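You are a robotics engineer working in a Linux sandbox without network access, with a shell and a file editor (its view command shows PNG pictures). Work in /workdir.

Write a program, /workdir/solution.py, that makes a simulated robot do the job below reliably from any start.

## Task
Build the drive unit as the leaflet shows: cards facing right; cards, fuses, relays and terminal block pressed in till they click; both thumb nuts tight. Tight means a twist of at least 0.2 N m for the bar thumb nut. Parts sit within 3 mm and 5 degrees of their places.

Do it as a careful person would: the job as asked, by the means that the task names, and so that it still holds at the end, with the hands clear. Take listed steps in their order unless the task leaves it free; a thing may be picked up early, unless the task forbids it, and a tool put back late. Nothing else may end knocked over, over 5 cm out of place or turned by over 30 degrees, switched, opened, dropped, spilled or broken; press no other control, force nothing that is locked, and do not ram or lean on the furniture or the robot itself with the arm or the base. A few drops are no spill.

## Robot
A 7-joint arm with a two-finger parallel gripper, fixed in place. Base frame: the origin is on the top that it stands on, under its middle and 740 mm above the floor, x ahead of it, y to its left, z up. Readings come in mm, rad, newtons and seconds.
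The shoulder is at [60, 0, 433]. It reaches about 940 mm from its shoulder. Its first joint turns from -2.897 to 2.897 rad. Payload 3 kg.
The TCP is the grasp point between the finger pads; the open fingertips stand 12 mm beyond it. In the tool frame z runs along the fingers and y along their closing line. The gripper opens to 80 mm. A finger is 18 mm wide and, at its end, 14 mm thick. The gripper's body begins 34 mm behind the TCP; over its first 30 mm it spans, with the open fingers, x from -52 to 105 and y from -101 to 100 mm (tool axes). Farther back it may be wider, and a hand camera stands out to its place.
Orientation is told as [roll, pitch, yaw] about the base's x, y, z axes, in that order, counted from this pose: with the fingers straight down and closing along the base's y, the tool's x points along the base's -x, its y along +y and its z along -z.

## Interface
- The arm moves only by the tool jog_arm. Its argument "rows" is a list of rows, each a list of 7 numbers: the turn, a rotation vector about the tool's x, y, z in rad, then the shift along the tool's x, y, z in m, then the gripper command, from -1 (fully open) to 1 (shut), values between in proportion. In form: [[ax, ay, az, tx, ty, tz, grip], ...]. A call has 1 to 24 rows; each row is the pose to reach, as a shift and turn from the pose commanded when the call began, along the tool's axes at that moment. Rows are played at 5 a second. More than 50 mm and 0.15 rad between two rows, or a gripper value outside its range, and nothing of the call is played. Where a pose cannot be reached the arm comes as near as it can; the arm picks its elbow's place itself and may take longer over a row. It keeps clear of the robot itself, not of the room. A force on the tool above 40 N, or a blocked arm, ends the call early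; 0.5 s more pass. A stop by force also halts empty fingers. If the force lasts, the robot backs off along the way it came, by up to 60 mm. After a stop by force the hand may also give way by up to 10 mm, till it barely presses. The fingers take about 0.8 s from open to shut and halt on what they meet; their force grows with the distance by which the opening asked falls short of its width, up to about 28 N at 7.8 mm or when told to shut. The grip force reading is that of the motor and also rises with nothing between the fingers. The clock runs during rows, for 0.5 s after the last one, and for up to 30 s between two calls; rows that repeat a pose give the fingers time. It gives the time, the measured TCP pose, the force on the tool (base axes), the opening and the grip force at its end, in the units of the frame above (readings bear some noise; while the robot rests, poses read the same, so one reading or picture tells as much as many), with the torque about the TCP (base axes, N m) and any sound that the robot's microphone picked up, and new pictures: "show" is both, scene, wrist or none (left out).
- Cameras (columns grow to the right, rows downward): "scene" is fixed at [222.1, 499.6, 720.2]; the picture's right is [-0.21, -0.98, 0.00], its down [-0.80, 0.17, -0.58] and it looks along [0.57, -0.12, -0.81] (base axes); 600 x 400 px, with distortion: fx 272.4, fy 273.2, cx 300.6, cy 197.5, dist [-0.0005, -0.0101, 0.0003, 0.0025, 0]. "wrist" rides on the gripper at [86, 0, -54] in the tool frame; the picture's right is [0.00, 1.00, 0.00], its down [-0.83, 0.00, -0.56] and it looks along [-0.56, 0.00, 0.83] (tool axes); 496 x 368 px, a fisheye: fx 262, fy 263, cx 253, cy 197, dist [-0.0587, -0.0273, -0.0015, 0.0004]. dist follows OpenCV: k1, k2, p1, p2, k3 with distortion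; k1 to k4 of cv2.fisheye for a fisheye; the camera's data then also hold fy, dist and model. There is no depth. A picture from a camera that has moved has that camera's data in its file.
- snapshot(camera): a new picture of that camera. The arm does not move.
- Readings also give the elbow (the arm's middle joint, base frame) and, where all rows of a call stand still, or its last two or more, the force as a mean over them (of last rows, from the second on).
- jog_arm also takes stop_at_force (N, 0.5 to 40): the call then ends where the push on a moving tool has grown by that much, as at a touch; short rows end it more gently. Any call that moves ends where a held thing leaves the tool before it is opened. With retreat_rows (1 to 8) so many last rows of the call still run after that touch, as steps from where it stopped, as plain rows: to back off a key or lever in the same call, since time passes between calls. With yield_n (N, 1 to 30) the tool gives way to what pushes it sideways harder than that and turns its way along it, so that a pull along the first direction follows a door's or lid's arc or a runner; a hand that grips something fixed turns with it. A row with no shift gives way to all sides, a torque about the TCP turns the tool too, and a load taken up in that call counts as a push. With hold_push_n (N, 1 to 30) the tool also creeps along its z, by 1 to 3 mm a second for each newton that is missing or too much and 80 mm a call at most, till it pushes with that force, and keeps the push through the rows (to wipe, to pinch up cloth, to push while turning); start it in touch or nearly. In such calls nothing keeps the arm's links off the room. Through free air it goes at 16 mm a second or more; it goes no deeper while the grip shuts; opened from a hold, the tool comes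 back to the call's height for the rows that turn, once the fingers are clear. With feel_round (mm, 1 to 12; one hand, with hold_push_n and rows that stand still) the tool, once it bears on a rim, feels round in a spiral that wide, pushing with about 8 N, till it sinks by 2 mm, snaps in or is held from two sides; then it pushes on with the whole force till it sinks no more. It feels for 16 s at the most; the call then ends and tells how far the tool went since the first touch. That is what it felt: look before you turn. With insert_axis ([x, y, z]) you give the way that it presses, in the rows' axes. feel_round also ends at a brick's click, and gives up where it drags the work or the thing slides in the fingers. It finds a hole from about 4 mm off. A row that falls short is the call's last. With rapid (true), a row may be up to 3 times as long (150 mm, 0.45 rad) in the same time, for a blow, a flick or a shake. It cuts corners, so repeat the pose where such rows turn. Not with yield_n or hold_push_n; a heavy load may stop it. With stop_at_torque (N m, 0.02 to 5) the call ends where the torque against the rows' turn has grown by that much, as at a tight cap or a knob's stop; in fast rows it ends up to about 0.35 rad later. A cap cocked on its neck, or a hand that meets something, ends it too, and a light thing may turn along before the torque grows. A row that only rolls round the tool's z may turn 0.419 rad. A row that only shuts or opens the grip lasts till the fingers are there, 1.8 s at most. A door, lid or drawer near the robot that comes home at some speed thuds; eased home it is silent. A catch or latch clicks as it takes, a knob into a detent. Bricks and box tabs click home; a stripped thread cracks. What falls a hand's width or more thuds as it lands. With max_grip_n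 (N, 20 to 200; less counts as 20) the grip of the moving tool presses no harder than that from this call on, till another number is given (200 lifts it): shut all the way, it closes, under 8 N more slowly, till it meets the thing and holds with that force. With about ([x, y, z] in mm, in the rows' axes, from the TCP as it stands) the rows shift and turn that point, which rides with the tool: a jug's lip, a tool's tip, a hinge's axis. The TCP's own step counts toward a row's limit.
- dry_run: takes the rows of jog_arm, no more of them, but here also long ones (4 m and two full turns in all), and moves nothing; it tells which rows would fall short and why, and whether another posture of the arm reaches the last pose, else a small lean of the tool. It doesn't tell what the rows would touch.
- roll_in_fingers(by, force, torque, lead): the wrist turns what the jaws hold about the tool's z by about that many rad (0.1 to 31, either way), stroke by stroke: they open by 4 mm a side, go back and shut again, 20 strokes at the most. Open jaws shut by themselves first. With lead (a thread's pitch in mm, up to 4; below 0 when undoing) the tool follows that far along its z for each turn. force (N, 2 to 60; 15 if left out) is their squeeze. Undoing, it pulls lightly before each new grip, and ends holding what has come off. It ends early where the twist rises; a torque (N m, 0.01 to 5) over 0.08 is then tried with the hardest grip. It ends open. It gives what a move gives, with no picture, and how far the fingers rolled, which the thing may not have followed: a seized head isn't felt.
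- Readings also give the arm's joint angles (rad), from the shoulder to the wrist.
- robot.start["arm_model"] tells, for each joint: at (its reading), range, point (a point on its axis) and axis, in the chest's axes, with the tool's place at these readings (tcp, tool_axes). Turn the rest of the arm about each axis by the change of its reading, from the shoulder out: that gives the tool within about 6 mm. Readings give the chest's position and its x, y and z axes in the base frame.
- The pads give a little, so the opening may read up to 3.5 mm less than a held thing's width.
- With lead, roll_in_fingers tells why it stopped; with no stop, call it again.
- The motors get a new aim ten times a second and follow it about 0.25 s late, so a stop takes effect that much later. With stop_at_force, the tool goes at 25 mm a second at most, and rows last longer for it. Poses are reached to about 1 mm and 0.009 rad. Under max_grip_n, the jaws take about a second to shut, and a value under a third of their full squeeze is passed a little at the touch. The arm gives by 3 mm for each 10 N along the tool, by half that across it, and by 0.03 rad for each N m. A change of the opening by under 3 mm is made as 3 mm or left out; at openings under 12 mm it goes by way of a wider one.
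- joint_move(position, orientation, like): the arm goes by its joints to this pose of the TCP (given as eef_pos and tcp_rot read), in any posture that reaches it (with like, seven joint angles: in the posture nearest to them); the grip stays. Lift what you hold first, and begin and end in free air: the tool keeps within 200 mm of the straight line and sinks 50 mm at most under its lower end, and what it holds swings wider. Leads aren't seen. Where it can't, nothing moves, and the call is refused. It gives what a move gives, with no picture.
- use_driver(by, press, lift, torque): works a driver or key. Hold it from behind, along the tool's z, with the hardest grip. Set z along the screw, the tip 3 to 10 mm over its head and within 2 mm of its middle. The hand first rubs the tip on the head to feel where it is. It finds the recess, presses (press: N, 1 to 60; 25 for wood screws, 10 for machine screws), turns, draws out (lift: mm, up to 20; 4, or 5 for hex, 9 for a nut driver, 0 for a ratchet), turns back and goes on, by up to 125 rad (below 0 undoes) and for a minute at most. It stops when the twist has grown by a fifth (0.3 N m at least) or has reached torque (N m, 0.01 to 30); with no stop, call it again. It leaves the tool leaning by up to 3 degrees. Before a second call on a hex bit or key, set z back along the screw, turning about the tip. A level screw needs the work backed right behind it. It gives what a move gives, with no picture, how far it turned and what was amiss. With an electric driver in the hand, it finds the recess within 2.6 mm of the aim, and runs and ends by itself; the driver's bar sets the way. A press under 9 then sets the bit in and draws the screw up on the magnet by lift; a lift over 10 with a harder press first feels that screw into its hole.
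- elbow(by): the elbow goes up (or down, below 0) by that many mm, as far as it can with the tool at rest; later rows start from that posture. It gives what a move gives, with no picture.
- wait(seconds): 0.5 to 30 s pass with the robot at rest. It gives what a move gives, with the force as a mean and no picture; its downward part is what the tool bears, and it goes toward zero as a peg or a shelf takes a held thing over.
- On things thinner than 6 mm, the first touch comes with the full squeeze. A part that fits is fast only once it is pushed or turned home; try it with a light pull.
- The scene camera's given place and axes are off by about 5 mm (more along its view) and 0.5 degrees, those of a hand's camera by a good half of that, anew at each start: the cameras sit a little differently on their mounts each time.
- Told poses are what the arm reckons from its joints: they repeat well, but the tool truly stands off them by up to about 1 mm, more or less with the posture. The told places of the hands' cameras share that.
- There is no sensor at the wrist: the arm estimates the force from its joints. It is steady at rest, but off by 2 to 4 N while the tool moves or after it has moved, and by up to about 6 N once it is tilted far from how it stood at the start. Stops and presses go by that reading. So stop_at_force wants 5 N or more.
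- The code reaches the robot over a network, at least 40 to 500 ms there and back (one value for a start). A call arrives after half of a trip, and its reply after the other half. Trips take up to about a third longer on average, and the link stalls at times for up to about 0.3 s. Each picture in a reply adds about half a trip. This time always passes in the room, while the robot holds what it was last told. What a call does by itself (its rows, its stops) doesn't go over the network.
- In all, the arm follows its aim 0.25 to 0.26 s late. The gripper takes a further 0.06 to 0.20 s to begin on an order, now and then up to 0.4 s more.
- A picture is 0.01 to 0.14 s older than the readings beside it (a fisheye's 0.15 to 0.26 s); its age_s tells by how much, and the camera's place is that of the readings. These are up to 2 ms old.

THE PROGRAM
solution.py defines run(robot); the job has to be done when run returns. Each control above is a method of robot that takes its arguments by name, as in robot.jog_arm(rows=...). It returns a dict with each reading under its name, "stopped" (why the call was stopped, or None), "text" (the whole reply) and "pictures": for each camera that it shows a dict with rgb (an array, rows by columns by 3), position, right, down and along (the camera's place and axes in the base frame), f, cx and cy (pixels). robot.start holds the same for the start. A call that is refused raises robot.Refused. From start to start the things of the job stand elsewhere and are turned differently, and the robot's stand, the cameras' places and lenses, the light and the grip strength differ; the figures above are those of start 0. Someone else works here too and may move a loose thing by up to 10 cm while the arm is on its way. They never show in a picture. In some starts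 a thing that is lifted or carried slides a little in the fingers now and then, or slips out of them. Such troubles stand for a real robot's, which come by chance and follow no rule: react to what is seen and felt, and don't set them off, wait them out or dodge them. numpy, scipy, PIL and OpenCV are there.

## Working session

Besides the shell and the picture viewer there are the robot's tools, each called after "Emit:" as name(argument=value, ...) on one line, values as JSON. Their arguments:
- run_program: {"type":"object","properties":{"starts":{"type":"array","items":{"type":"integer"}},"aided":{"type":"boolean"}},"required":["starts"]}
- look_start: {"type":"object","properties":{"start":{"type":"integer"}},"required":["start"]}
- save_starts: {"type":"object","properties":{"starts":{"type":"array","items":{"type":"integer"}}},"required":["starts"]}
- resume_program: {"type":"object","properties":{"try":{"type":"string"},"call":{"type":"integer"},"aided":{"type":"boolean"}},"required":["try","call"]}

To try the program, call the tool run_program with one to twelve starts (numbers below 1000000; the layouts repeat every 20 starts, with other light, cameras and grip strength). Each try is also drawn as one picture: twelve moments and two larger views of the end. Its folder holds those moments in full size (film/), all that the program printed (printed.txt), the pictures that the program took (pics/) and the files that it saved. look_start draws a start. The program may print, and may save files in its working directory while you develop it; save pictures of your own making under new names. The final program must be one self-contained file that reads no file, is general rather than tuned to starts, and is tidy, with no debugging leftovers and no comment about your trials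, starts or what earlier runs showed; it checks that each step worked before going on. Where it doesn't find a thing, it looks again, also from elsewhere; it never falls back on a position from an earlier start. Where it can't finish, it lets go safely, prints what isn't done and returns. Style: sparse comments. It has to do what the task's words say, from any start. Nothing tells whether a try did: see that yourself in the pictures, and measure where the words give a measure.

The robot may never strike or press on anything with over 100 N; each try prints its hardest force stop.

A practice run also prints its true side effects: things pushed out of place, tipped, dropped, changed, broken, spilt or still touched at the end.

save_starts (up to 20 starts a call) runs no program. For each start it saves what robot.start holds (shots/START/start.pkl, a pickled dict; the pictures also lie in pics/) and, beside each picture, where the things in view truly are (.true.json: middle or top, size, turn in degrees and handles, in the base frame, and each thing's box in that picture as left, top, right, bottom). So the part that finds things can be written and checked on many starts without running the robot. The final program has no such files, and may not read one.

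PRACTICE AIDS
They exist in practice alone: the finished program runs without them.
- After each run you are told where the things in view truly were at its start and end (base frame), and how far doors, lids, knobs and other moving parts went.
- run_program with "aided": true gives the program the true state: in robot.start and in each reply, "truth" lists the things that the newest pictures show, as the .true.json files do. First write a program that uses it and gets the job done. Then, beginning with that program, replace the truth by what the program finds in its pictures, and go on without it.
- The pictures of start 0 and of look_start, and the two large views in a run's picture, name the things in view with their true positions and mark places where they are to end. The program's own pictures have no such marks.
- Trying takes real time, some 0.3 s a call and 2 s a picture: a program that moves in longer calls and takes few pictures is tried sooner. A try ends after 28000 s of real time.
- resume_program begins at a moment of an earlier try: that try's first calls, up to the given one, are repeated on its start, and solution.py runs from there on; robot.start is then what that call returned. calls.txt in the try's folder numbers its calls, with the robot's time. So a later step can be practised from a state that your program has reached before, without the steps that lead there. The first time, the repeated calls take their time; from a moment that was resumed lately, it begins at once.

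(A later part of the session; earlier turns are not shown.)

Emit:
run_program(starts=[1,5,6,7,8,9,11,12,13,14,17,18], aided=true)

```text
start 1: the program ran to its end; ended at 1227 s after 628 calls; force stops 0; side effects: none; picture: runs/019_start1/film.png
truly, at the start (base frame, mm): smoothing capacitor middle [571.0, 434.0, 32.0], turned 45.0 degrees; cooling fan middle [624.0, 487.0, 33.0], turned 45.0 degrees; card clamp bar middle [576.0, 139.0, 20.0], turned 45.0 degrees; cartridge fuse middle [705.0, 292.0, 21.0], turned 45.0 degrees; cartridge fuse middle [751.0, 338.0, 21.0], turned 45.0 degrees; brake relay middle [659.0, 331.0, 26.0], turned 45.0 degrees; brake relay middle [701.0, 373.0, 26.0], turned 45.0 degrees; terminal block middle [627.0, 391.0, 20.0], turned 45.0 degrees; processor card middle [225.0, 45.0, 44.0], turned 45.0 degrees; axis driver card middle [264.0, 84.0, 44.0], turned 45.0 degrees; axis driver card middle [301.0, 121.0, 44.0], turned 45.0 degrees; axis driver card middle [308.0, -34.0, 44.0], turned 45.0 degrees; axis driver card middle [345.0, 3.0, 44.0], turned 45.0 degrees; axis driver card middle [382.0, 40.0, 44.0], turned 45.0 degrees; bar thumb nut middle [744.0, 416.0, 16.0], turned 45.0 degrees; bar thumb nut middle [698.0, 462.0, 16.0], turned 45.0 degrees
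truly, at the end (base frame, mm): smoothing capacitor middle [526.0, 319.0, 43.0], turned 45.0 degrees; cooling fan middle [560.0, 339.0, 44.0], turned 45.0 degrees; card clamp bar middle [450.0, 213.0, 96.0], turned 45.0 degrees; cartridge fuse middle [454.0, 113.0, 28.0], turned 45.0 degrees; cartridge fuse middle [497.0, 155.0, 28.0], turned 45.0 degrees; brake relay middle [537.0, 195.0, 37.0], turned 46.0 degrees; brake relay middle [568.0, 226.0, 37.0], turned 45.0 degrees; terminal block middle [606.0, 264.0, 31.0], turned 45.0 degrees; processor card middle [402.0, 165.0, 55.0], turned 45.0 degrees; axis driver card middle [423.0, 186.0, 56.0], turned 45.0 degrees; axis driver card middle [461.0, 224.0, 55.0], turned 45.0 degrees; axis driver card middle [442.0, 205.0, 55.0], turned 45.0 degrees; axis driver card middle [480.0, 243.0, 55.0], turned 45.0 degrees; axis driver card middle [500.0, 262.0, 56.0], turned 45.0 degrees; bar thumb nut middle [382.0, 145.0, 108.0], turned -58.0 degrees; bar thumb nut middle [517.0, 280.0, 108.0], turned 22.0 degrees
[628] The drive unit is built.
[628] END real 1292s cpu 88s

start 5: the program ran to its end; ended at 1223 s after 623 calls; force stops 0; side effects: none; picture: runs/019_start5/film.png
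truly, at the start (base frame, mm): smoothing capacitor middle [710.0, -97.0, 32.0], turned 0.0 degrees; cooling fan middle [785.0, -97.0, 33.0], turned 0.0 degrees; card clamp bar middle [505.0, -309.0, 20.0], turned 0.0 degrees; cartridge fuse middle [705.0, -292.0, 21.0], turned 0.0 degrees; cartridge fuse middle [770.0, -292.0, 21.0], turned 0.0 degrees; brake relay middle [700.0, -232.0, 26.0], turned 0.0 degrees; brake relay middle [760.0, -232.0, 26.0], turned 0.0 degrees; terminal block middle [720.0, -167.0, 20.0], turned 0.0 degrees; processor card middle [191.0, -127.0, 44.0], turned 0.0 degrees; axis driver card middle [246.0, -127.0, 44.0], turned 0.0 degrees; axis driver card middle [298.0, -127.0, 44.0], turned 0.0 degrees; axis driver card middle [194.0, -242.0, 44.0], turned 0.0 degrees; axis driver card middle [246.0, -242.0, 44.0], turned 0.0 degrees; axis driver card middle [298.0, -242.0, 44.0], turned 0.0 degrees; bar thumb nut middle [820.0, -232.0, 16.0], turned 0.0 degrees; bar thumb nut middle [820.0, -167.0, 16.0], turned 0.0 degrees
truly, at the end (base frame, mm): smoothing capacitor middle [597.0, -145.0, 43.0], turned 0.0 degrees; cooling fan middle [634.0, -155.0, 44.0], turned 0.0 degrees; card clamp bar middle [467.0, -167.0, 96.0], turned 0.0 degrees; cartridge fuse middle [399.0, -241.0, 28.0], turned 0.0 degrees; cartridge fuse middle [460.0, -241.0, 28.0], turned 0.0 degrees; brake relay middle [517.0, -241.0, 37.0], turned 0.0 degrees; brake relay middle [561.0, -241.0, 37.0], turned 0.0 degrees; terminal block middle [615.0, -240.0, 31.0], turned 0.0 degrees; processor card middle [399.0, -167.0, 55.0], turned 0.0 degrees; axis driver card middle [430.0, -167.0, 55.0], turned 0.0 degrees; axis driver card middle [484.0, -167.0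, 55.0], turned 0.0 degrees; axis driver card middle [456.0, -167.0, 55.0], turned 0.0 degrees; axis driver card middle [511.0, -167.0, 56.0], turned 0.0 degrees; axis driver card middle [538.0, -167.0, 55.0], turned 0.0 degrees; bar thumb nut middle [371.0, -167.0, 108.0], turned -28.0 degrees; bar thumb nut middle [562.0, -167.0, 108.0], turned -28.0 degrees
[623] The drive unit is built.
[623] END real 1297s cpu 83s

start 6: the program ran to its end; ended at 1276 s after 631 calls; force stops 0; side effects: none; picture: runs/019_start6/film.png
truly, at the start (base frame, mm): smoothing capacitor middle [571.0, 434.0, 32.0], turned 45.0 degrees; cooling fan middle [624.0, 487.0, 33.0], turned 45.0 degrees; card clamp bar middle [576.0, 139.0, 20.0], turned 45.0 degrees; cartridge fuse middle [705.0, 292.0, 21.0], turned 45.0 degrees; cartridge fuse middle [751.0, 338.0, 21.0], turned 45.0 degrees; brake relay middle [659.0, 331.0, 26.0], turned 45.0 degrees; brake relay middle [701.0, 373.0, 26.0], turned 45.0 degrees; terminal block middle [627.0, 391.0, 20.0], turned 45.0 degrees; processor card middle [225.0, 45.0, 44.0], turned 45.0 degrees; axis driver card middle [264.0, 84.0, 44.0], turned 45.0 degrees; axis driver card middle [301.0, 121.0, 44.0], turned 45.0 degrees; axis driver card middle [308.0, -34.0, 44.0], turned 45.0 degrees; axis driver card middle [345.0, 3.0, 44.0], turned 45.0 degrees; axis driver card middle [382.0, 40.0, 44.0], turned 45.0 degrees; bar thumb nut middle [744.0, 416.0, 16.0], turned 45.0 degrees; bar thumb nut middle [698.0, 462.0, 16.0], turned 45.0 degrees
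truly, at the end (base frame, mm): smoothing capacitor middle [525.0, 319.0, 43.0], turned 46.0 degrees; cooling fan middle [559.0, 339.0, 44.0], turned 45.0 degrees; card clamp bar middle [449.0, 214.0, 96.0], turned 45.0 degrees; cartridge fuse middle [452.0, 113.0, 28.0], turned 45.0 degrees; cartridge fuse middle [495.0, 155.0, 28.0], turned 45.0 degrees; brake relay middle [535.0, 195.0, 37.0], turned 45.0 degrees; brake relay middle [567.0, 226.0, 37.0], turned 45.0 degrees; terminal block middle [605.0, 264.0, 31.0], turned 45.0 degrees; processor card middle [400.0, 166.0, 55.0], turned 45.0 degrees; axis driver card middle [422.0, 187.0, 55.0], turned 45.0 degrees; axis driver card middle [460.0, 225.0, 55.0], turned 45.0 degrees; axis driver card middle [441.0, 206.0, 55.0], turned 45.0 degrees; axis driver card middle [479.0, 244.0, 56.0], turned 45.0 degrees; axis driver card middle [498.0, 263.0, 56.0], turned 45.0 degrees; bar thumb nut middle [380.0, 146.0, 108.0], turned 21.0 degrees; bar thumb nut middle [516.0, 280.0, 108.0], turned 22.0 degrees
[631] The drive unit is built.
[631] END real 1347s cpu 87s

start 7: the program ran to its end; ended at 1129 s after 627 calls; force stops 0; side effects: none; picture: runs/019_start7/film.png
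truly, at the start (base frame, mm): smoothing capacitor middle [571.0, 434.0, 32.0], turned 45.0 degrees; cooling fan middle [624.0, 487.0, 33.0], turned 45.0 degrees; card clamp bar middle [576.0, 139.0, 20.0], turned 45.0 degrees; cartridge fuse middle [705.0, 292.0, 21.0], turned 45.0 degrees; cartridge fuse middle [751.0, 338.0, 21.0], turned 45.0 degrees; brake relay middle [659.0, 331.0, 26.0], turned 45.0 degrees; brake relay middle [701.0, 373.0, 26.0], turned 45.0 degrees; terminal block middle [627.0, 391.0, 20.0], turned 45.0 degrees; processor card middle [225.0, 45.0, 44.0], turned 45.0 degrees; axis driver card middle [264.0, 84.0, 44.0], turned 45.0 degrees; axis driver card middle [301.0, 121.0, 44.0], turned 45.0 degrees; axis driver card middle [308.0, -34.0, 44.0], turned 45.0 degrees; axis driver card middle [345.0, 3.0, 44.0], turned 45.0 degrees; axis driver card middle [382.0, 40.0, 44.0], turned 45.0 degrees; bar thumb nut middle [744.0, 416.0, 16.0], turned 45.0 degrees; bar thumb nut middle [698.0, 462.0, 16.0], turned 45.0 degrees
truly, at the end (base frame, mm): smoothing capacitor middle [525.0, 319.0, 43.0], turned 45.0 degrees; cooling fan middle [559.0, 340.0, 44.0], turned 45.0 degrees; card clamp bar middle [449.0, 213.0, 96.0], turned 45.0 degrees; cartridge fuse middle [454.0, 113.0, 28.0], turned 45.0 degrees; cartridge fuse middle [496.0, 155.0, 28.0], turned 45.0 degrees; brake relay middle [536.0, 195.0, 37.0], turned 45.0 degrees; brake relay middle [568.0, 226.0, 37.0], turned 46.0 degrees; terminal block middle [606.0, 265.0, 31.0], turned 45.0 degrees; processor card middle [401.0, 165.0, 55.0], turned 45.0 degrees; axis driver card middle [423.0, 186.0, 55.0], turned 45.0 degrees; axis driver card middle [461.0, 224.0, 55.0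], turned 45.0 degrees; axis driver card middle [442.0, 205.0, 55.0], turned 45.0 degrees; axis driver card middle [480.0, 243.0, 55.0], turned 45.0 degrees; axis driver card middle [499.0, 263.0, 56.0], turned 45.0 degrees; bar thumb nut middle [382.0, 145.0, 108.0], turned 21.0 degrees; bar thumb nut middle [517.0, 280.0, 108.0], turned 21.0 degrees
[627] The drive unit is built.
[627] END real 1204s cpu 87s

start 8: the program crashed; ended at 1 s after 1 calls; force stops 0; side effects: none; picture: runs/019_start8/film.png
truly, at the start (base frame, mm): smoothing capacitor middle [571.0, 433.0, 32.0], turned 45.0 degrees; cooling fan middle [624.0, 486.0, 33.0], turned 45.0 degrees; card clamp bar middle [576.0, 139.0, 20.0], turned 45.0 degrees; cartridge fuse middle [705.0, 292.0, 21.0], turned 45.0 degrees; cartridge fuse middle [751.0, 338.0, 21.0], turned 45.0 degrees; brake relay middle [659.0, 331.0, 26.0], turned 45.0 degrees; brake relay middle [701.0, 373.0, 26.0], turned 45.0 degrees; terminal block middle [627.0, 391.0, 20.0], turned 45.0 degrees; processor card middle [225.0, 45.0, 44.0], turned 45.0 degrees; axis driver card middle [264.0, 84.0, 44.0], turned 45.0 degrees; axis driver card middle [301.0, 121.0, 44.0], turned 45.0 degrees; axis driver card middle [308.0, -34.0, 44.0], turned 45.0 degrees; axis driver card middle [345.0, 3.0, 44.0], turned 45.0 degrees; axis driver card middle [382.0, 40.0, 44.0], turned 45.0 degrees; bar thumb nut middle [744.0, 416.0, 16.0], turned 45.0 degrees; bar thumb nut middle [698.0, 462.0, 16.0], turned 45.0 degrees
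truly, at the end (base frame, mm): smoothing capacitor middle [571.0, 433.0, 32.0], turned 45.0 degrees; cooling fan middle [624.0, 486.0, 33.0], turned 45.0 degrees; card clamp bar middle [576.0, 139.0, 20.0], turned 45.0 degrees; cartridge fuse middle [705.0, 292.0, 21.0], turned 45.0 degrees; cartridge fuse middle [751.0, 338.0, 21.0], turned 45.0 degrees; brake relay middle [659.0, 331.0, 26.0], turned 45.0 degrees; brake relay middle [701.0, 373.0, 26.0], turned 45.0 degrees; terminal block middle [627.0, 391.0, 20.0], turned 45.0 degrees; processor card middle [225.0, 45.0, 44.0], turned 45.0 degrees; axis driver card middle [264.0, 84.0, 44.0], turned 45.0 degrees; axis driver card middle [301.0, 121.0, 44.0], turned 45.0 degrees; axis driver card middle [308.0, -34.0, 44.0], turned 45.0 degrees; axis driver card middle [345.0, 3.0, 44.0], turned 45.0 degrees; axis driver card middle [382.0, 40.0, 44.0], turned 45.0 degrees; bar thumb nut middle [744.0, 416.0, 16.0], turned 45.0 degrees; bar thumb nut middle [698.0, 462.0, 16.0], turned 45.0 degrees
Traceback (most recent call last):
  File "solution.py", line 1412, in run
    _run(s); print(f'END real {_time.time()-s.t0:.0f}s cpu {_time.process_time():.0f}s')
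    ~~~~^^^
  File "solution.py", line 1312, in run
    job.find_kit()
    ~~~~~~~~~~~~^^
  File "solution.py", line 1379, in find
    if not RESUME: return _find(j)
                          ~~~~~^^^
  File "solution.py", line 974, in find_kit
    self.arm.shift((0, 0, max(340 - self.arm.pose[2, 3], 0)))
    ~~~~~~~~~~~~~~^^^^^^^^^^^^^^^^^^^^^^^^^^^^^^^^^^^^^^^^^^^
  File "solution.py", line 778, in shift
    self.follow([frame(vector) @ self.pose])
    ~~~~~~~~~~~^^^^^^^^^^^^^^^^^^^^^^^^^^^^^
  File "solution.py", line 766, in follow
    reply = self.call('jog_arm', rows=self.rows(way[k:k + 24]), **options)
  File "solution.py", line 714, in call
    self.reply = getattr(self.robot, control)(**arguments)
                 ~~~~~~~~~~~~~~~~~~~~~~~~~~~~^^^^^^^^^^^^^
  File "solution.py", line 1343, in f
    try: r = getattr(s._r, name)(**kw)
             ~~~~~~~~~~~~~~~~~~~^^^^^^
Refused: -1.0025 is not a number from -1 to 1

start 9: the program ran to its end; ended at 1025 s after 601 calls; force stops 0; side effects: drive nut0 is still touched; picture: runs/019_start9/film.png
truly, at the start (base frame, mm): smoothing capacitor middle [571.0, 434.0, 32.0], turned 45.0 degrees; cooling fan middle [624.0, 487.0, 33.0], turned 45.0 degrees; card clamp bar middle [576.0, 139.0, 20.0], turned 45.0 degrees; cartridge fuse middle [705.0, 292.0, 21.0], turned 45.0 degrees; cartridge fuse middle [751.0, 338.0, 21.0], turned 45.0 degrees; brake relay middle [659.0, 331.0, 26.0], turned 45.0 degrees; brake relay middle [701.0, 373.0, 26.0], turned 45.0 degrees; terminal block middle [627.0, 391.0, 20.0], turned 45.0 degrees; processor card middle [225.0, 45.0, 44.0], turned 45.0 degrees; axis driver card middle [264.0, 84.0, 44.0], turned 45.0 degrees; axis driver card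 middle [301.0, 121.0, 44.0], turned 45.0 degrees; axis driver card middle [308.0, -34.0, 44.0], turned 45.0 degrees; axis driver card middle [345.0, 3.0, 44.0], turned 45.0 degrees; axis driver card middle [382.0, 40.0, 44.0], turned 45.0 degrees; bar thumb nut middle [744.0, 416.0, 16.0], turned 45.0 degrees; bar thumb nut middle [698.0, 462.0, 16.0], turned 45.0 degrees
truly, at the end (base frame, mm): smoothing capacitor middle [526.0, 319.0, 43.0], turned 45.0 degrees; cooling fan middle [559.0, 340.0, 44.0], turned 45.0 degrees; card clamp bar middle [450.0, 213.0, 96.0], turned 45.0 degrees; cartridge fuse middle [454.0, 113.0, 28.0], turned 45.0 degrees; cartridge fuse middle [496.0, 156.0, 28.0], turned 45.0 degrees; brake relay middle [536.0, 195.0, 37.0], turned 45.0 degrees; brake relay middle [567.0, 226.0, 37.0], turned 45.0 degrees; terminal block middle [606.0, 264.0, 31.0], turned 45.0 degrees; processor card middle [401.0, 165.0, 55.0], turned 45.0 degrees; axis driver card middle [422.0, 187.0, 56.0], turned 45.0 degrees; axis driver card middle [461.0, 225.0, 55.0], turned 45.0 degrees; axis driver card middle [442.0, 206.0, 55.0], turned 45.0 degrees; axis driver card middle [480.0, 244.0, 55.0], turned 45.0 degrees; axis driver card middle [499.0, 263.0, 55.0], turned 45.0 degrees; bar thumb nut middle [381.0, 146.0, 108.0], turned 26.0 degrees; bar thumb nut middle [698.0, 462.0, 16.0], turned 45.0 degrees
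[511] thumb nut: a pose was out of reach; trying again
[519] thumb nut: a pose was out of reach; trying again
[527] thumb nut: a pose was out of reach; trying again
[535] thumb nut: a pose was out of reach; trying again
[543] thumb nut: a pose was out of reach; trying again
[551] thumb nut: a pose was out of reach; trying again
[559] thumb nut: a pose was out of reach; trying again
[567] thumb nut: a pose was out of reach; trying again
[575] thumb nut: a pose was out of reach; trying again
[583] thumb nut: a pose was out of reach; trying again
[591] thumb nut: a pose was out of reach; trying again
[599] thumb nut: a pose was out of reach; trying again
[601] Stopped, as the thumb nut could not be fitted. Not fitted: thumb nut, thumb nut.
[601] END real 1150s cpu 85s

start 11: the program ran to its end; ended at 1219 s after 664 calls; force stops 0; side effects: none; picture: runs/019_start11/film.png
truly, at the start (base frame, mm): smoothing capacitor middle [571.0, 434.0, 32.0], turned 45.0 degrees; cooling fan middle [624.0, 487.0, 33.0], turned 45.0 degrees; card clamp bar middle [576.0, 139.0, 20.0], turned 45.0 degrees; cartridge fuse middle [705.0, 292.0, 21.0], turned 45.0 degrees; brake relay middle [659.0, 331.0, 26.0], turned 45.0 degrees; brake relay middle [701.0, 373.0, 26.0], turned 45.0 degrees; terminal block middle [627.0, 391.0, 20.0], turned 45.0 degrees; processor card middle [225.0, 45.0, 44.0], turned 45.0 degrees; axis driver card middle [264.0, 84.0, 44.0], turned 45.0 degrees; axis driver card middle [301.0, 121.0, 44.0], turned 45.0 degrees; axis driver card middle [308.0, -34.0, 44.0], turned 45.0 degrees; axis driver card middle [345.0, 3.0, 44.0], turned 45.0 degrees; axis driver card middle [382.0, 40.0, 44.0], turned 45.0 degrees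; bar thumb nut middle [744.0, 416.0, 16.0], turned 45.0 degrees; bar thumb nut middle [698.0, 462.0, 16.0], turned 45.0 degrees; drive unit leaflet middle [265.0, 439.0, 133.0], turned 60.0 degrees
truly, at the end (base frame, mm): smoothing capacitor middle [526.0, 320.0, 43.0], turned 45.0 degrees; cooling fan middle [559.0, 340.0, 44.0], turned 45.0 degrees; card clamp bar middle [450.0, 213.0, 96.0], turned 45.0 degrees; cartridge fuse middle [454.0, 113.0, 28.0], turned 45.0 degrees; cartridge fuse middle [496.0, 155.0, 28.0], turned 45.0 degrees; brake relay middle [537.0, 195.0, 37.0], turned 45.0 degrees; brake relay middle [568.0, 227.0, 37.0], turned 45.0 degrees; terminal block middle [606.0, 265.0, 31.0], turned 45.0 degrees; processor card middle [402.0, 165.0, 55.0], turned 45.0 degrees; axis driver card middle [423.0, 187.0, 55.0], turned 45.0 degrees; axis driver card middle [461.0, 225.0, 56.0], turned 45.0 degrees; axis driver card middle [442.0, 206.0, 56.0], turned 45.0 degrees; axis driver card middle [480.0, 244.0, 56.0], turned 45.0 degrees; axis driver card middle [499.0, 263.0, 55.0], turned 45.0 degrees; bar thumb nut middle [382.0, 145.0, 108.0], turned 22.0 degrees; bar thumb nut middle [517.0, 280.0, 108.0], turned 20.0 degrees
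[61] fuse: it did not go in; trying again
[91] relay: it slipped out of the fingers; trying again
[664] The drive unit is built.
[664] END real 1305s cpu 104s

start 12: the program ran to its end; ended at 1127 s after 634 calls; force stops 0; side effects: none; picture: runs/019_start12/film.png
truly, at the start (base frame, mm): smoothing capacitor middle [606.0, 398.0, 32.0], turned 45.0 degrees; cooling fan middle [659.0, 451.0, 33.0], turned 45.0 degrees; card clamp bar middle [611.0, 103.0, 20.0], turned 45.0 degrees; cartridge fuse middle [740.0, 257.0, 21.0], turned 45.0 degrees; cartridge fuse middle [786.0, 303.0, 21.0], turned 45.0 degrees; brake relay middle [694.0, 296.0, 26.0], turned 45.0 degrees; brake relay middle [737.0, 338.0, 26.0], turned 45.0 degrees; terminal block middle [663.0, 356.0, 20.0], turned 45.0 degrees; processor card middle [260.0, 10.0, 44.0], turned 45.0 degrees; axis driver card middle [299.0, 49.0, 44.0], turned 45.0 degrees; axis driver card middle [336.0, 86.0, 44.0], turned 45.0 degrees; axis driver card middle [344.0, -69.0, 44.0], turned 45.0 degrees; axis driver card middle [381.0, -32.0, 44.0], turned 45.0 degrees; axis driver card middle [417.0, 4.0, 44.0], turned 45.0 degrees; bar thumb nut middle [779.0, 380.0, 16.0], turned 45.0 degrees; bar thumb nut middle [733.0, 426.0, 16.0], turned 45.0 degrees
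truly, at the end (base frame, mm): smoothing capacitor middle [561.0, 284.0, 43.0], turned 45.0 degrees; cooling fan middle [595.0, 304.0, 44.0], turned 45.0 degrees; card clamp bar middle [485.0, 177.0, 96.0], turned 45.0 degrees; cartridge fuse middle [490.0, 77.0, 28.0], turned 45.0 degrees; cartridge fuse middle [532.0, 120.0, 28.0], turned 45.0 degrees; brake relay middle [572.0, 160.0, 37.0], turned 45.0 degrees; brake relay middle [603.0, 191.0, 37.0], turned 45.0 degrees; terminal block middle [641.0, 229.0, 31.0], turned 45.0 degrees; processor card middle [437.0, 129.0, 55.0], turned 45.0 degrees; axis driver card middle [458.0, 151.0, 55.0], turned 45.0 degrees; axis driver card middle [496.0, 189.0, 56.0], turned 45.0 degrees; axis driver card middle [477.0, 170.0, 55.0], turned 45.0 degrees; axis driver card middle [516.0, 208.0, 55.0], turned 45.0 degrees; axis driver card middle [535.0, 227.0, 55.0], turned 45.0 degrees; bar thumb nut middle [417.0, 109.0, 108.0], turned 21.0 degrees; bar thumb nut middle [552.0, 244.0, 108.0], turned 19.0 degrees
[60] fuse: it did not go in; trying again
[634] The drive unit is built.
[634] END real 1293s cpu 88s

start 13: the program crashed; ended at 1 s after 1 calls; force stops 0; side effects: none; picture: runs/019_start13/film.png
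truly, at the start (base frame, mm): smoothing capacitor middle [571.0, 434.0, 32.0], turned 45.0 degrees; cooling fan middle [624.0, 487.0, 33.0], turned 45.0 degrees; card clamp bar middle [576.0, 139.0, 20.0], turned 45.0 degrees; cartridge fuse middle [705.0, 292.0, 21.0], turned 45.0 degrees; cartridge fuse middle [751.0, 338.0, 21.0], turned 45.0 degrees; brake relay middle [659.0, 331.0, 26.0], turned 45.0 degrees; brake relay middle [701.0, 373.0, 26.0], turned 45.0 degrees; terminal block middle [627.0, 391.0, 20.0], turned 45.0 degrees; processor card middle [225.0, 45.0, 44.0], turned 45.0 degrees; axis driver card middle [264.0, 84.0, 44.0], turned 45.0 degrees; axis driver card middle [301.0, 121.0, 44.0], turned 45.0 degrees; axis driver card middle [308.0, -34.0, 44.0], turned 45.0 degrees; axis driver card middle [345.0, 3.0, 44.0], turned 45.0 degrees; axis driver card middle [382.0, 40.0, 44.0], turned 45.0 degrees; bar thumb nut middle [744.0, 416.0, 16.0], turned 45.0 degrees; bar thumb nut middle [698.0, 462.0, 16.0], turned 45.0 degrees
truly, at the end (base frame, mm): smoothing capacitor middle [571.0, 434.0, 32.0], turned 45.0 degrees; cooling fan middle [624.0, 487.0, 33.0], turned 45.0 degrees; card clamp bar middle [576.0, 139.0, 20.0], turned 45.0 degrees; cartridge fuse middle [705.0, 292.0, 21.0], turned 45.0 degrees; cartridge fuse middle [751.0, 338.0, 21.0], turned 45.0 degrees; brake relay middle [659.0, 331.0, 26.0], turned 45.0 degrees; brake relay middle [701.0, 373.0, 26.0], turned 45.0 degrees; terminal block middle [627.0, 391.0, 20.0], turned 45.0 degrees; processor card middle [225.0, 45.0, 44.0], turned 45.0 degrees; axis driver card middle [264.0, 84.0, 44.0], turned 45.0 degrees; axis driver card middle [301.0, 121.0, 44.0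], turned 45.0 degrees; axis driver card middle [308.0, -34.0, 44.0], turned 45.0 degrees; axis driver card middle [345.0, 3.0, 44.0], turned 45.0 degrees; axis driver card middle [382.0, 40.0, 44.0], turned 45.0 degrees; bar thumb nut middle [744.0, 416.0, 16.0], turned 45.0 degrees; bar thumb nut middle [698.0, 462.0, 16.0], turned 45.0 degrees
Traceback (most recent call last):
  File "solution.py", line 1412, in run
    _run(s); print(f'END real {_time.time()-s.t0:.0f}s cpu {_time.process_time():.0f}s')
    ~~~~^^^
  File "solution.py", line 1312, in run
    job.find_kit()
    ~~~~~~~~~~~~^^
  File "solution.py", line 1379, in find
    if not RESUME: return _find(j)
                          ~~~~~^^^
  File "solution.py", line 974, in find_kit
    self.arm.shift((0, 0, max(340 - self.arm.pose[2, 3], 0)))
    ~~~~~~~~~~~~~~^^^^^^^^^^^^^^^^^^^^^^^^^^^^^^^^^^^^^^^^^^^
  File "solution.py", line 778, in shift
    self.follow([frame(vector) @ self.pose])
    ~~~~~~~~~~~^^^^^^^^^^^^^^^^^^^^^^^^^^^^^
  File "solution.py", line 766, in follow
    reply = self.call('jog_arm', rows=self.rows(way[k:k + 24]), **options)
  File "solution.py", line 714, in call
    self.reply = getattr(self.robot, control)(**arguments)
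                 ~~~~~~~~~~~~~~~~~~~~~~~~~~~~^^^^^^^^^^^^^
  File "solution.py", line 1343, in f
    try: r = getattr(s._r, name)(**kw)
             ~~~~~~~~~~~~~~~~~~~^^^^^^
Refused: -1.0025 is not a number from -1 to 1

start 14: the program ran to its end; ended at 1097 s after 613 calls; force stops 0; side effects: none; picture: runs/019_start14/film.png
truly, at the start (base frame, mm): smoothing capacitor middle [710.0, -97.0, 32.0], turned 0.0 degrees; cooling fan middle [785.0, -97.0, 33.0], turned 0.0 degrees; card clamp bar middle [505.0, -309.0, 20.0], turned 0.0 degrees; cartridge fuse middle [705.0, -292.0, 21.0], turned 0.0 degrees; cartridge fuse middle [770.0, -292.0, 21.0], turned 0.0 degrees; brake relay middle [700.0, -232.0, 26.0], turned 0.0 degrees; brake relay middle [760.0, -232.0, 26.0], turned 0.0 degrees; terminal block middle [720.0, -167.0, 20.0], turned 0.0 degrees; processor card middle [191.0, -127.0, 44.0], turned 0.0 degrees; axis driver card middle [246.0, -127.0, 44.0], turned 0.0 degrees; axis driver card middle [298.0, -127.0, 44.0], turned 0.0 degrees; axis driver card middle [194.0, -242.0, 44.0], turned 0.0 degrees; axis driver card middle [246.0, -242.0, 44.0], turned 0.0 degrees; axis driver card middle [298.0, -242.0, 44.0], turned 0.0 degrees; bar thumb nut middle [820.0, -232.0, 16.0], turned 0.0 degrees; bar thumb nut middle [820.0, -167.0, 16.0], turned 0.0 degrees
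truly, at the end (base frame, mm): smoothing capacitor middle [597.0, -146.0, 43.0], turned 1.0 degrees; cooling fan middle [635.0, -156.0, 44.0], turned 0.0 degrees; card clamp bar middle [468.0, -167.0, 96.0], turned 0.0 degrees; cartridge fuse middle [400.0, -241.0, 28.0], turned 0.0 degrees; cartridge fuse middle [461.0, -241.0, 28.0], turned 0.0 degrees; brake relay middle [517.0, -241.0, 37.0], turned 0.0 degrees; brake relay middle [561.0, -241.0, 37.0], turned 1.0 degrees; terminal block middle [615.0, -241.0, 31.0], turned 0.0 degrees; processor card middle [400.0, -167.0, 55.0], turned 0.0 degrees; axis driver card middle [430.0, -167.0, 55.0], turned 0.0 degrees; axis driver card middle [484.0, -167.0, 55.0], turned 0.0 degrees; axis driver card middle [457.0, -167.0, 56.0], turned 0.0 degrees; axis driver card middle [511.0, -167.0, 56.0], turned 0.0 degrees; axis driver card middle [538.0, -167.0, 55.0], turned 0.0 degrees; bar thumb nut middle [372.0, -167.0, 108.0], turned -23.0 degrees; bar thumb nut middle [563.0, -167.0, 108.0], turned -24.0 degrees
[613] The drive unit is built.
[613] END real 1245s cpu 86s

start 17: the program ran to its end; ended at 1144 s after 644 calls; force stops 0; side effects: none; picture: runs/019_start17/film.png
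truly, at the start (base frame, mm): smoothing capacitor middle [571.0, 433.0, 32.0], turned 45.0 degrees; cooling fan middle [624.0, 486.0, 33.0], turned 45.0 degrees; card clamp bar middle [576.0, 139.0, 20.0], turned 45.0 degrees; cartridge fuse middle [705.0, 292.0, 21.0], turned 45.0 degrees; cartridge fuse middle [751.0, 338.0, 21.0], turned 45.0 degrees; brake relay middle [659.0, 331.0, 26.0], turned 45.0 degrees; brake relay middle [701.0, 373.0, 26.0], turned 45.0 degrees; terminal block middle [627.0, 391.0, 20.0], turned 45.0 degrees; processor card middle [225.0, 45.0, 44.0], turned 45.0 degrees; axis driver card middle [264.0, 84.0, 44.0], turned 45.0 degrees; axis driver card middle [301.0, 121.0, 44.0], turned 45.0 degrees; axis driver card middle [308.0, -34.0, 44.0], turned 45.0 degrees; axis driver card middle [345.0, 3.0, 44.0], turned 45.0 degrees; axis driver card middle [382.0, 40.0, 44.0], turned 45.0 degrees; bar thumb nut middle [744.0, 416.0, 16.0], turned 45.0 degrees; bar thumb nut middle [698.0, 462.0, 16.0], turned 45.0 degrees
truly, at the end (base frame, mm): smoothing capacitor middle [525.0, 319.0, 43.0], turned 45.0 degrees; cooling fan middle [559.0, 339.0, 44.0], turned 46.0 degrees; card clamp bar middle [450.0, 213.0, 96.0], turned 45.0 degrees; cartridge fuse middle [454.0, 113.0, 28.0], turned 45.0 degrees; cartridge fuse middle [497.0, 155.0, 28.0], turned 45.0 degrees; brake relay middle [536.0, 195.0, 37.0], turned 45.0 degrees; brake relay middle [568.0, 226.0, 37.0], turned 45.0 degrees; terminal block middle [606.0, 264.0, 31.0], turned 45.0 degrees; processor card middle [401.0, 165.0, 55.0], turned 45.0 degrees; axis driver card middle [423.0, 186.0, 55.0], turned 45.0 degrees; axis driver card middle [461.0, 224.0, 55.0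], turned 45.0 degrees; axis driver card middle [442.0, 205.0, 55.0], turned 45.0 degrees; axis driver card middle [480.0, 243.0, 55.0], turned 45.0 degrees; axis driver card middle [499.0, 262.0, 55.0], turned 45.0 degrees; bar thumb nut middle [382.0, 145.0, 108.0], turned 21.0 degrees; bar thumb nut middle [517.0, 280.0, 108.0], turned 21.0 degrees
[150] terminal block: it did not go in; trying again
[644] The drive unit is built.
[644] END real 1297s cpu 91s

start 18: the program crashed; ended at 1 s after 1 calls; force stops 0; side effects: none; picture: runs/019_start18/film.png
truly, at the start (base frame, mm): smoothing capacitor middle [571.0, 434.0, 32.0], turned 45.0 degrees; cooling fan middle [624.0, 487.0, 33.0], turned 45.0 degrees; card clamp bar middle [576.0, 139.0, 20.0], turned 45.0 degrees; cartridge fuse middle [705.0, 292.0, 21.0], turned 45.0 degrees; cartridge fuse middle [751.0, 338.0, 21.0], turned 45.0 degrees; brake relay middle [659.0, 331.0, 26.0], turned 45.0 degrees; brake relay middle [701.0, 373.0, 26.0], turned 45.0 degrees; terminal block middle [627.0, 391.0, 20.0], turned 45.0 degrees; processor card middle [225.0, 45.0, 44.0], turned 45.0 degrees; axis driver card middle [264.0, 84.0, 44.0], turned 45.0 degrees; axis driver card middle [301.0, 121.0, 44.0], turned 45.0 degrees; axis driver card middle [308.0, -34.0, 44.0], turned 45.0 degrees; axis driver card middle [345.0, 3.0, 44.0], turned 45.0 degrees; axis driver card middle [382.0, 40.0, 44.0], turned 45.0 degrees; bar thumb nut middle [744.0, 416.0, 16.0], turned 45.0 degrees; bar thumb nut middle [698.0, 462.0, 16.0], turned 45.0 degrees
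truly, at the end (base frame, mm): smoothing capacitor middle [571.0, 434.0, 32.0], turned 45.0 degrees; cooling fan middle [624.0, 487.0, 33.0], turned 45.0 degrees; card clamp bar middle [576.0, 139.0, 20.0], turned 45.0 degrees; cartridge fuse middle [705.0, 292.0, 21.0], turned 45.0 degrees; cartridge fuse middle [751.0, 338.0, 21.0], turned 45.0 degrees; brake relay middle [659.0, 331.0, 26.0], turned 45.0 degrees; brake relay middle [701.0, 373.0, 26.0], turned 45.0 degrees; terminal block middle [627.0, 391.0, 20.0], turned 45.0 degrees; processor card middle [225.0, 45.0, 44.0], turned 45.0 degrees; axis driver card middle [264.0, 84.0, 44.0], turned 45.0 degrees; axis driver card middle [301.0, 121.0, 44.0], turned 45.0 degrees; axis driver card middle [308.0, -34.0, 44.0], turned 45.0 degrees; axis driver card middle [345.0, 3.0, 44.0], turned 45.0 degrees; axis driver card middle [382.0, 40.0, 44.0], turned 45.0 degrees; bar thumb nut middle [744.0, 416.0, 16.0], turned 45.0 degrees; bar thumb nut middle [698.0, 462.0, 16.0], turned 45.0 degrees
Traceback (most recent call last):
  File "solution.py", line 1412, in run
    _run(s); print(f'END real {_time.time()-s.t0:.0f}s cpu {_time.process_time():.0f}s')
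    ~~~~^^^
  File "solution.py", line 1312, in run
    job.find_kit()
    ~~~~~~~~~~~~^^
  File "solution.py", line 1379, in find
    if not RESUME: return _find(j)
                          ~~~~~^^^
  File "solution.py", line 974, in find_kit
    self.arm.shift((0, 0, max(340 - self.arm.pose[2, 3], 0)))
    ~~~~~~~~~~~~~~^^^^^^^^^^^^^^^^^^^^^^^^^^^^^^^^^^^^^^^^^^^
  File "solution.py", line 778, in shift
    self.follow([frame(vector) @ self.pose])
    ~~~~~~~~~~~^^^^^^^^^^^^^^^^^^^^^^^^^^^^^
  File "solution.py", line 766, in follow
    reply = self.call('jog_arm', rows=self.rows(way[k:k + 24]), **options)
  File "solution.py", line 714, in call
    self.reply = getattr(self.robot, control)(**arguments)
                 ~~~~~~~~~~~~~~~~~~~~~~~~~~~~^^^^^^^^^^^^^
  File "solution.py", line 1343, in f
    try: r = getattr(s._r, name)(**kw)
             ~~~~~~~~~~~~~~~~~~~^^^^^^
Refused: -1.0025 is not a number from -1 to 1
```

```bash
cd /workdir/dev; ls; wc -l core.py model.py eyes.py arm.py plan.py job.py devwrap.py; ls ../runs | tail -20
```

```text
arm.py
base.py
build.py
cf.py
ch2.py
ch5_0.pkl
core.py
devwrap.py
e.py
ed.py
eyes.py
ik.py
job.py
kits.py
lib.py
mfit.py
model.py
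old
p2.pkl
pf.py
plan.py
q1.py
q10.py
q11.py
q12.py
q13.py
q14.py
q15.py
q16.py
q17.py
q18.py
q19.py
q2.py
q20.py
q3.py
q4.py
q5.py
q6.py
q7.py
q8.py
q9.py
t0.py
t1.py
t2.py
t3.py
trace.py
vis.py
x1.py
x2.py
  306 core.py
  148 model.py
  205 eyes.py
  151 arm.py
  104 plan.py
  407 job.py
   88 devwrap.py
 1409 total
016_start5
017_start5
018_start10
018_start12
018_start14
018_start15
018_start3
018_start4
019_start1
019_start11
019_start12
019_start13
019_start14
019_start17
019_start18
019_start5
019_start6
019_start7
019_start8
019_start9
```

```bash
cd /workdir/dev; cat arm.py; cat plan.py
```

```text
# ---------------------------------------------------------------- the arm

class Trouble(Exception):
    """A step did not go as planned; looking and trying again may mend it."""


def unfolded(pose):
    """A tool pose as position, lean from straight down, and yaw within the last joint's range."""
    axis = np.cross((0, 0, -1), pose[:3, 2])
    lean = axis * np.arccos(np.clip(-pose[2, 2], -1, 1)) / (np.linalg.norm(axis) + 1e-12)
    level = frame(turn=-lean) @ pose @ DOWN
    middle = np.arctan2(pose[1, 3], pose[0, 3] - 60) + np.pi / 4
    return np.r_[pose[:3, 3], lean, middle + (np.arctan2(level[1, 0], level[0, 0]) - middle + np.pi) % (2 * np.pi) - np.pi]


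def folded(values):
    return frame(values[:3], values[3:6]) @ at(yaw=values[6]) @ DOWN


def between(start, goal, step, turn):
    a, b = unfolded(start), unfolded(goal)
    count = int(max(np.linalg.norm((b - a)[:3]) / step, np.linalg.norm((b - a)[3:6]) / turn + abs(b - a)[6] / turn))
    return [folded(values) for values in np.linspace(a, b, count + 2)]


class Arm:
    def __init__(self, robot):
        self.robot, self.reply = robot, robot.start
        self.opening = self.reply['grip_width']
        self.clicked = False
        model = self.reply['arm_model']
        chest = np.array(self.reply['chest position'])
        self.zero = np.array(model['at'])
        self.low, self.high = np.array(model['range']).T
        self.low[3:5], self.high[4] = (.7, -1.3), 1.3  # elbow not stretched, wrist not turned over
        self.axes = np.array(model['axis']) / np.linalg.norm(model['axis'], axis=1, keepdims=True)
        self.pivots = model['point'] + chest
        self.tool = frame(model['tcp'] + chest, Rotation.from_matrix(np.transpose(model['tool_axes'])).as_rotvec())

    @property
    def pose(self):
        return frame(self.reply['eef_pos'], Rotation.from_euler('xyz', self.reply['tcp_rot']).as_rotvec()) @ DOWN

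    @property
    def push(self):
        return self.reply['ft_force'][2]

    @property
    def width(self):
        return self.reply['grip_width']

    def call(self, control, **arguments):
        self.reply = getattr(self.robot, control)(**arguments)
        self.clicked |= 'snap' in self.reply['text'] or 'click' in self.reply['text']
        stopped = self.reply['stopped'] or ''
        if 'left the tool' in stopped:
            raise Trouble('it slipped out of the fingers')
        if 'passed its limit' in stopped or 'blocked' in stopped:
            raise Trouble('the hand met something')
        return self.reply

    def forward(self, joints):
        """Tool poses and Jacobians (lengths in units of 300 mm) for rows of joint angles."""
        T, axes, pivots = np.tile(np.eye(4), (len(joints), 1, 1)), [], []
        for axis, pivot, angles in zip(self.axes, self.pivots, (joints - self.zero).T):
            axes.append(T[:, :3, :3] @ axis)
            pivots.append(T[:, :3, :3] @ pivot + T[:, :3, 3])
            turn = np.tile(np.eye(4), (len(joints), 1, 1))
            turn[:, :3, :3] = Rotation.from_rotvec(np.outer(angles, axis)).as_matrix()
            turn[:, :3, 3] = pivot - turn[:, :3, :3] @ pivot
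            T = T @ turn
        T = T @ self.tool
        return T, np.concatenate([np.cross(axes, T[:, :3, 3] - pivots) / 300, axes], 2).transpose(1, 2, 0)

    def postures(self, goals):
        """Elbow-up joint angles for the goals, and how far they stay from a limit (below 0: out of reach)."""
        goals = np.array(goals)
        joints = np.tile((0, .3, 0, 2, 0, .8, 0), (len(goals), 1))
        joints[:, 0] = np.arctan2(goals[:, 1, 3], goals[:, 0, 3] - 60)
        joints[:, 6] = joints[:, 0] - [unfolded(goal)[6] for goal in goals]
        unwound = np.pi - .2 - abs(joints[:, 6] + np.pi / 4)
        for k in range(30):
            T, J = self.forward(joints)
            miss = np.c_[(goals[:, :3, 3] - T[:, :3, 3]) / 300,
                         Rotation.from_matrix(goals[:, :3, :3] @ T[:, :3, :3].transpose(0, 2, 1)).as_rotvec()]
            ease = (joints * (0, 0, -.4, 0, -.1, 0, 0))[..., None] * (k < 24)
            Jt = J.transpose(0, 2, 1)
            step = (ease + Jt @ np.linalg.solve(J @ Jt + 1e-3 * np.eye(6), miss[..., None] - J @ ease))[..., 0]
            joints = np.clip(joints + step / np.maximum(1, abs(step).max(1, keepdims=True) / .4), self.low, self.high)
        margin = np.c_[joints - self.low, self.high - joints, unwound].min(1)
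        return joints, np.where(np.linalg.norm(miss, axis=1) < .003, margin, -1)

    def rows(self, poses):
        twists = [twist_of(inv(self.pose) @ pose) for pose in poses]
        return [[*twist[3:].tolist(), *(twist[:3] / 1000).tolist(), 1 - self.opening / 40] for twist in twists]

    def can_follow(self, way):
        way = [way[k] for k in np.unique(np.linspace(0, len(way) - 1, 24).round().astype(int))]
        return 'every row is in reach' in self.robot.dry_run(rows=self.rows(way))['text']

    def follow(self, way, step=40, **options):
        """Goes through the poses; False if a touch ended the move first."""
        way = [pose for a, b in zip([self.pose] + way, way) for pose in between(a, b, step, .125)[1:]]
        for k in range(0, len(way), 24):
            reply = self.call('jog_arm', rows=self.rows(way[k:k + 24]), **options)
            if 'out of reach' in reply['text']:
                raise Trouble('a pose was out of reach')
            if reply['stopped']:
                return False
        return True

    def gently(self, goal, force=11):
        if not self.follow([goal], 10, stop_at_force=force):
            raise Trouble('the hand touched something')

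    def shift(self, vector):
        self.follow([frame(vector) @ self.pose])

    def toward(self, goal):
        """A share of the way to the goal: the joints stick, and a full correction overshoots."""
        return self.pose @ moved(.35 * twist_of(inv(self.pose) @ goal))

    def settle(self, goal, tolerance, points=np.zeros((1, 3))):
        """Corrects till these points of the tool frame are where the goal puts them."""
        for _ in range(5):
            miss = abs(apply(goal, points) - apply(self.pose, points)).max(0)
            if (miss < (tolerance, tolerance, .9)).all():
                break
            self.follow([goal if miss.max() > 1.8 else self.toward(goal)])

    def roll(self, angle):
        """Turns the hand about its own axis; returns the twist that it then feels."""
        steps = np.linspace(0, angle, int(abs(angle) / .25) + 2)[1:]
        return self.call('jog_arm', rows=[[0, 0, step, 0, 0, 0, 1 - self.opening / 40] for step in steps.tolist()])['ft_torque'][2]

    def stay(self, **options):
        return self.call('jog_arm', rows=self.rows([self.pose]), **options)

    def jaws(self, opening):
        if opening != self.opening:
            self.opening = float(np.clip(opening, 0, 80))
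            self.stay()

    def straighten(self):
        """Brings a strayed elbow back; for use in free air."""
        (joints,), (margin,) = self.postures([self.pose])
        if margin > 0 and abs(joints - self.reply['joint angles']).max() > .35:
            with contextlib.suppress(self.robot.Refused):
                self.call('joint_move', position=self.reply['eef_pos'], orientation=self.reply['tcp_rot'], like=joints.tolist())


# ---------------------------------------------------------------- room for the hand

class Relief:
    """The heights of things seen from above, in cells of 1 mm along the kit board's axes."""
    GAPS = (1, 2, 4, 7, 12)

    def __init__(self, board, things):
        self.to_cells = at(560, 380) @ inv(board.pose)
        self.heights = np.zeros((800, 1120), np.float32)
        shapes = [apply(self.to_cells @ thing.pose, solid.hull) for thing in things for solid in thing.solids]
        for points in sorted(shapes, key=lambda points: points[:, 2].max()):
            outline = cv2.convexHull(np.rint(points[:, :2] * 8).astype(np.int32))
            cv2.fillConvexPoly(self.heights, outline, float(points[:, 2].max()), shift=3)

    def widened(self):
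        return [cv2.dilate(self.heights, np.ones((2 * gap - 1,) * 2)) for gap in self.GAPS]

    def cells(self, points):
        x, y, z = np.moveaxis(apply(self.to_cells, points), -1, 0)
        return (np.clip(y + .5, 0, 799).astype(int), np.clip(x + .5, 0, 1119).astype(int)), z

    def room(self, tool, opening):
        """The gap that the hand keeps when it comes down to this pose; negative if it hits something."""
        points = hand_points(round(opening))
        cells, z = self.cells(apply(tool, points))
        tips = points[:, 2] > -6
        if (z[tips] < self.widened[0][cells][tips] + 1.5).any():
            return -1
        clear = [gap for gap, heights in zip(self.GAPS, self.widened) if (tips | (z > heights[cells] + gap)).all()]
        return max(clear, default=-1)

    def settle(self, poses, hull):
        """Raises or lowers the poses till the hull's lowest points rest on what is under them."""
        cells, z = self.cells(hull @ poses[:, :3, :3].transpose(0, 2, 1) + poses[:, None, :3, 3])
        feet = z < z.min(1, keepdims=True) + 5
        ground = np.sort(np.where(feet, self.heights[cells], np.inf), 1)[np.arange(len(z)), feet.sum(1) // 2]
        poses[:, 2, 3] += ground - z.min(1)
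        return poses

    def route(self, start, goal, points):
        """Tool poses that take the points up, over whatever stands or may have been put between, and down."""
        way = between(start, goal, 24, .12)
        heights = []
        for pose in way:
            cells, z = self.cells(apply(pose, points))
            heights.append(pose[2, 3] + max((np.maximum(self.widened[-1][cells], 58) + 12 - z).max(), 0))
        count = np.arange(len(way))
        heights = (heights - 18 * abs(count - count[:, None])).max(1)
        heights = np.minimum(np.maximum.accumulate(heights), np.maximum.accumulate(heights[::-1])[::-1])
        return [raised(pose, height - pose[2, 3]) for pose, height in zip(way, heights)] + [goal]


def shell(x, y, z):
    """Points all over a box that may taper: x and y hold its bounds at the two ends in z."""
    sizes = [np.ptp(x), np.ptp(y), np.ptp(z)]
    unit = np.stack(np.meshgrid(*(np.linspace(0, 1, int(size / 4) + 2) for size in sizes)), -1).reshape(-1, 3)
    a, b, c = unit[((unit == 0) | (unit == 1)).any(1)].T

    def blend(ends, share):
        return ends[0] + (ends[1] - ends[0]) * share

    return np.c_[blend([blend(end, a) for end in x], c), blend([blend(end, b) for end in y], c), blend(z, c)]


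@functools.lru_cache(None)
def hand_points(opening):
    half = opening / 2
    finger = np.vstack([shell([(-9, 9), (-10.5, 10.5)], [(half, half + 14), (half, half + 27)], (12, -20)),
                        shell([(-10.5, 10.5)] * 2, [(half, half + 27)] * 2, (-20, -34))])
    return np.vstack([finger, finger * (1, -1, 1),
                      shell([(-16, 16), (-19, 19)], [(-96, 96), (-101, 101)], (-34, -39)),
                      shell([(-19, 19), (-24, 24)], [(-101, 101)] * 2, (-39, -62)),
                      shell([(-24, 24), (-32, 32)], [(-101, 101)] * 2, (-62, -100)),
                      shell([(-52, -24)] * 2, [(-17, 17)] * 2, (-44, -80)),
                      shell([(72, 105)] * 2, [(-24, 24)] * 2, (-47, -80)),
                      shell([(24, 72)] * 2, [(-14, 14)] * 2, (-66, -80)),
                      shell([(-45, 45)] * 2, [(-45, 45)] * 2, (-100, -200))])


@dataclass(eq=False)
class Grasp:
    pose: np.ndarray
    width: float
    cost: float


@functools.lru_cache(None)
def grasps(kind):
    """Ways to hold a part, as tool poses in its frame."""
    pitches = [side * pitch for pitch in (5, 10, 15, 22, 30, 36, 41, 46, 55, 65, 78, 90) for side in SIDES] + [0]
    found = []
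    for (rank, (yaw, width)), back, pitch, roll in itertools.product(enumerate(kind.jaws), (0, 180), pitches, kind.rolls):
        turn = Rotation.from_euler('ZXY', (yaw + back, roll, pitch), degrees=True).as_rotvec()
        for short in (0, 1.5, 3, 6)[:3 + (kind.bite > 7)]:
            pose = frame((0, 0, kind.grip), turn) @ DOWN @ at(z=kind.bite - short - 12)
            points = apply(pose, hand_points(width + 6))
            if apply(pose, hand_points(width))[:, 2].min() > .8 and not any(
                    ((points > solid.lo - 2) & (points < solid.hi + 2)).all(1).any()
                    for solid in kind.solids if solid.axis is None):
                found.append(Grasp(pose, width, (abs(pitch) + abs(roll)) / 12 + short + rank * (len(kind.jaws) == 2)))
    return found
```

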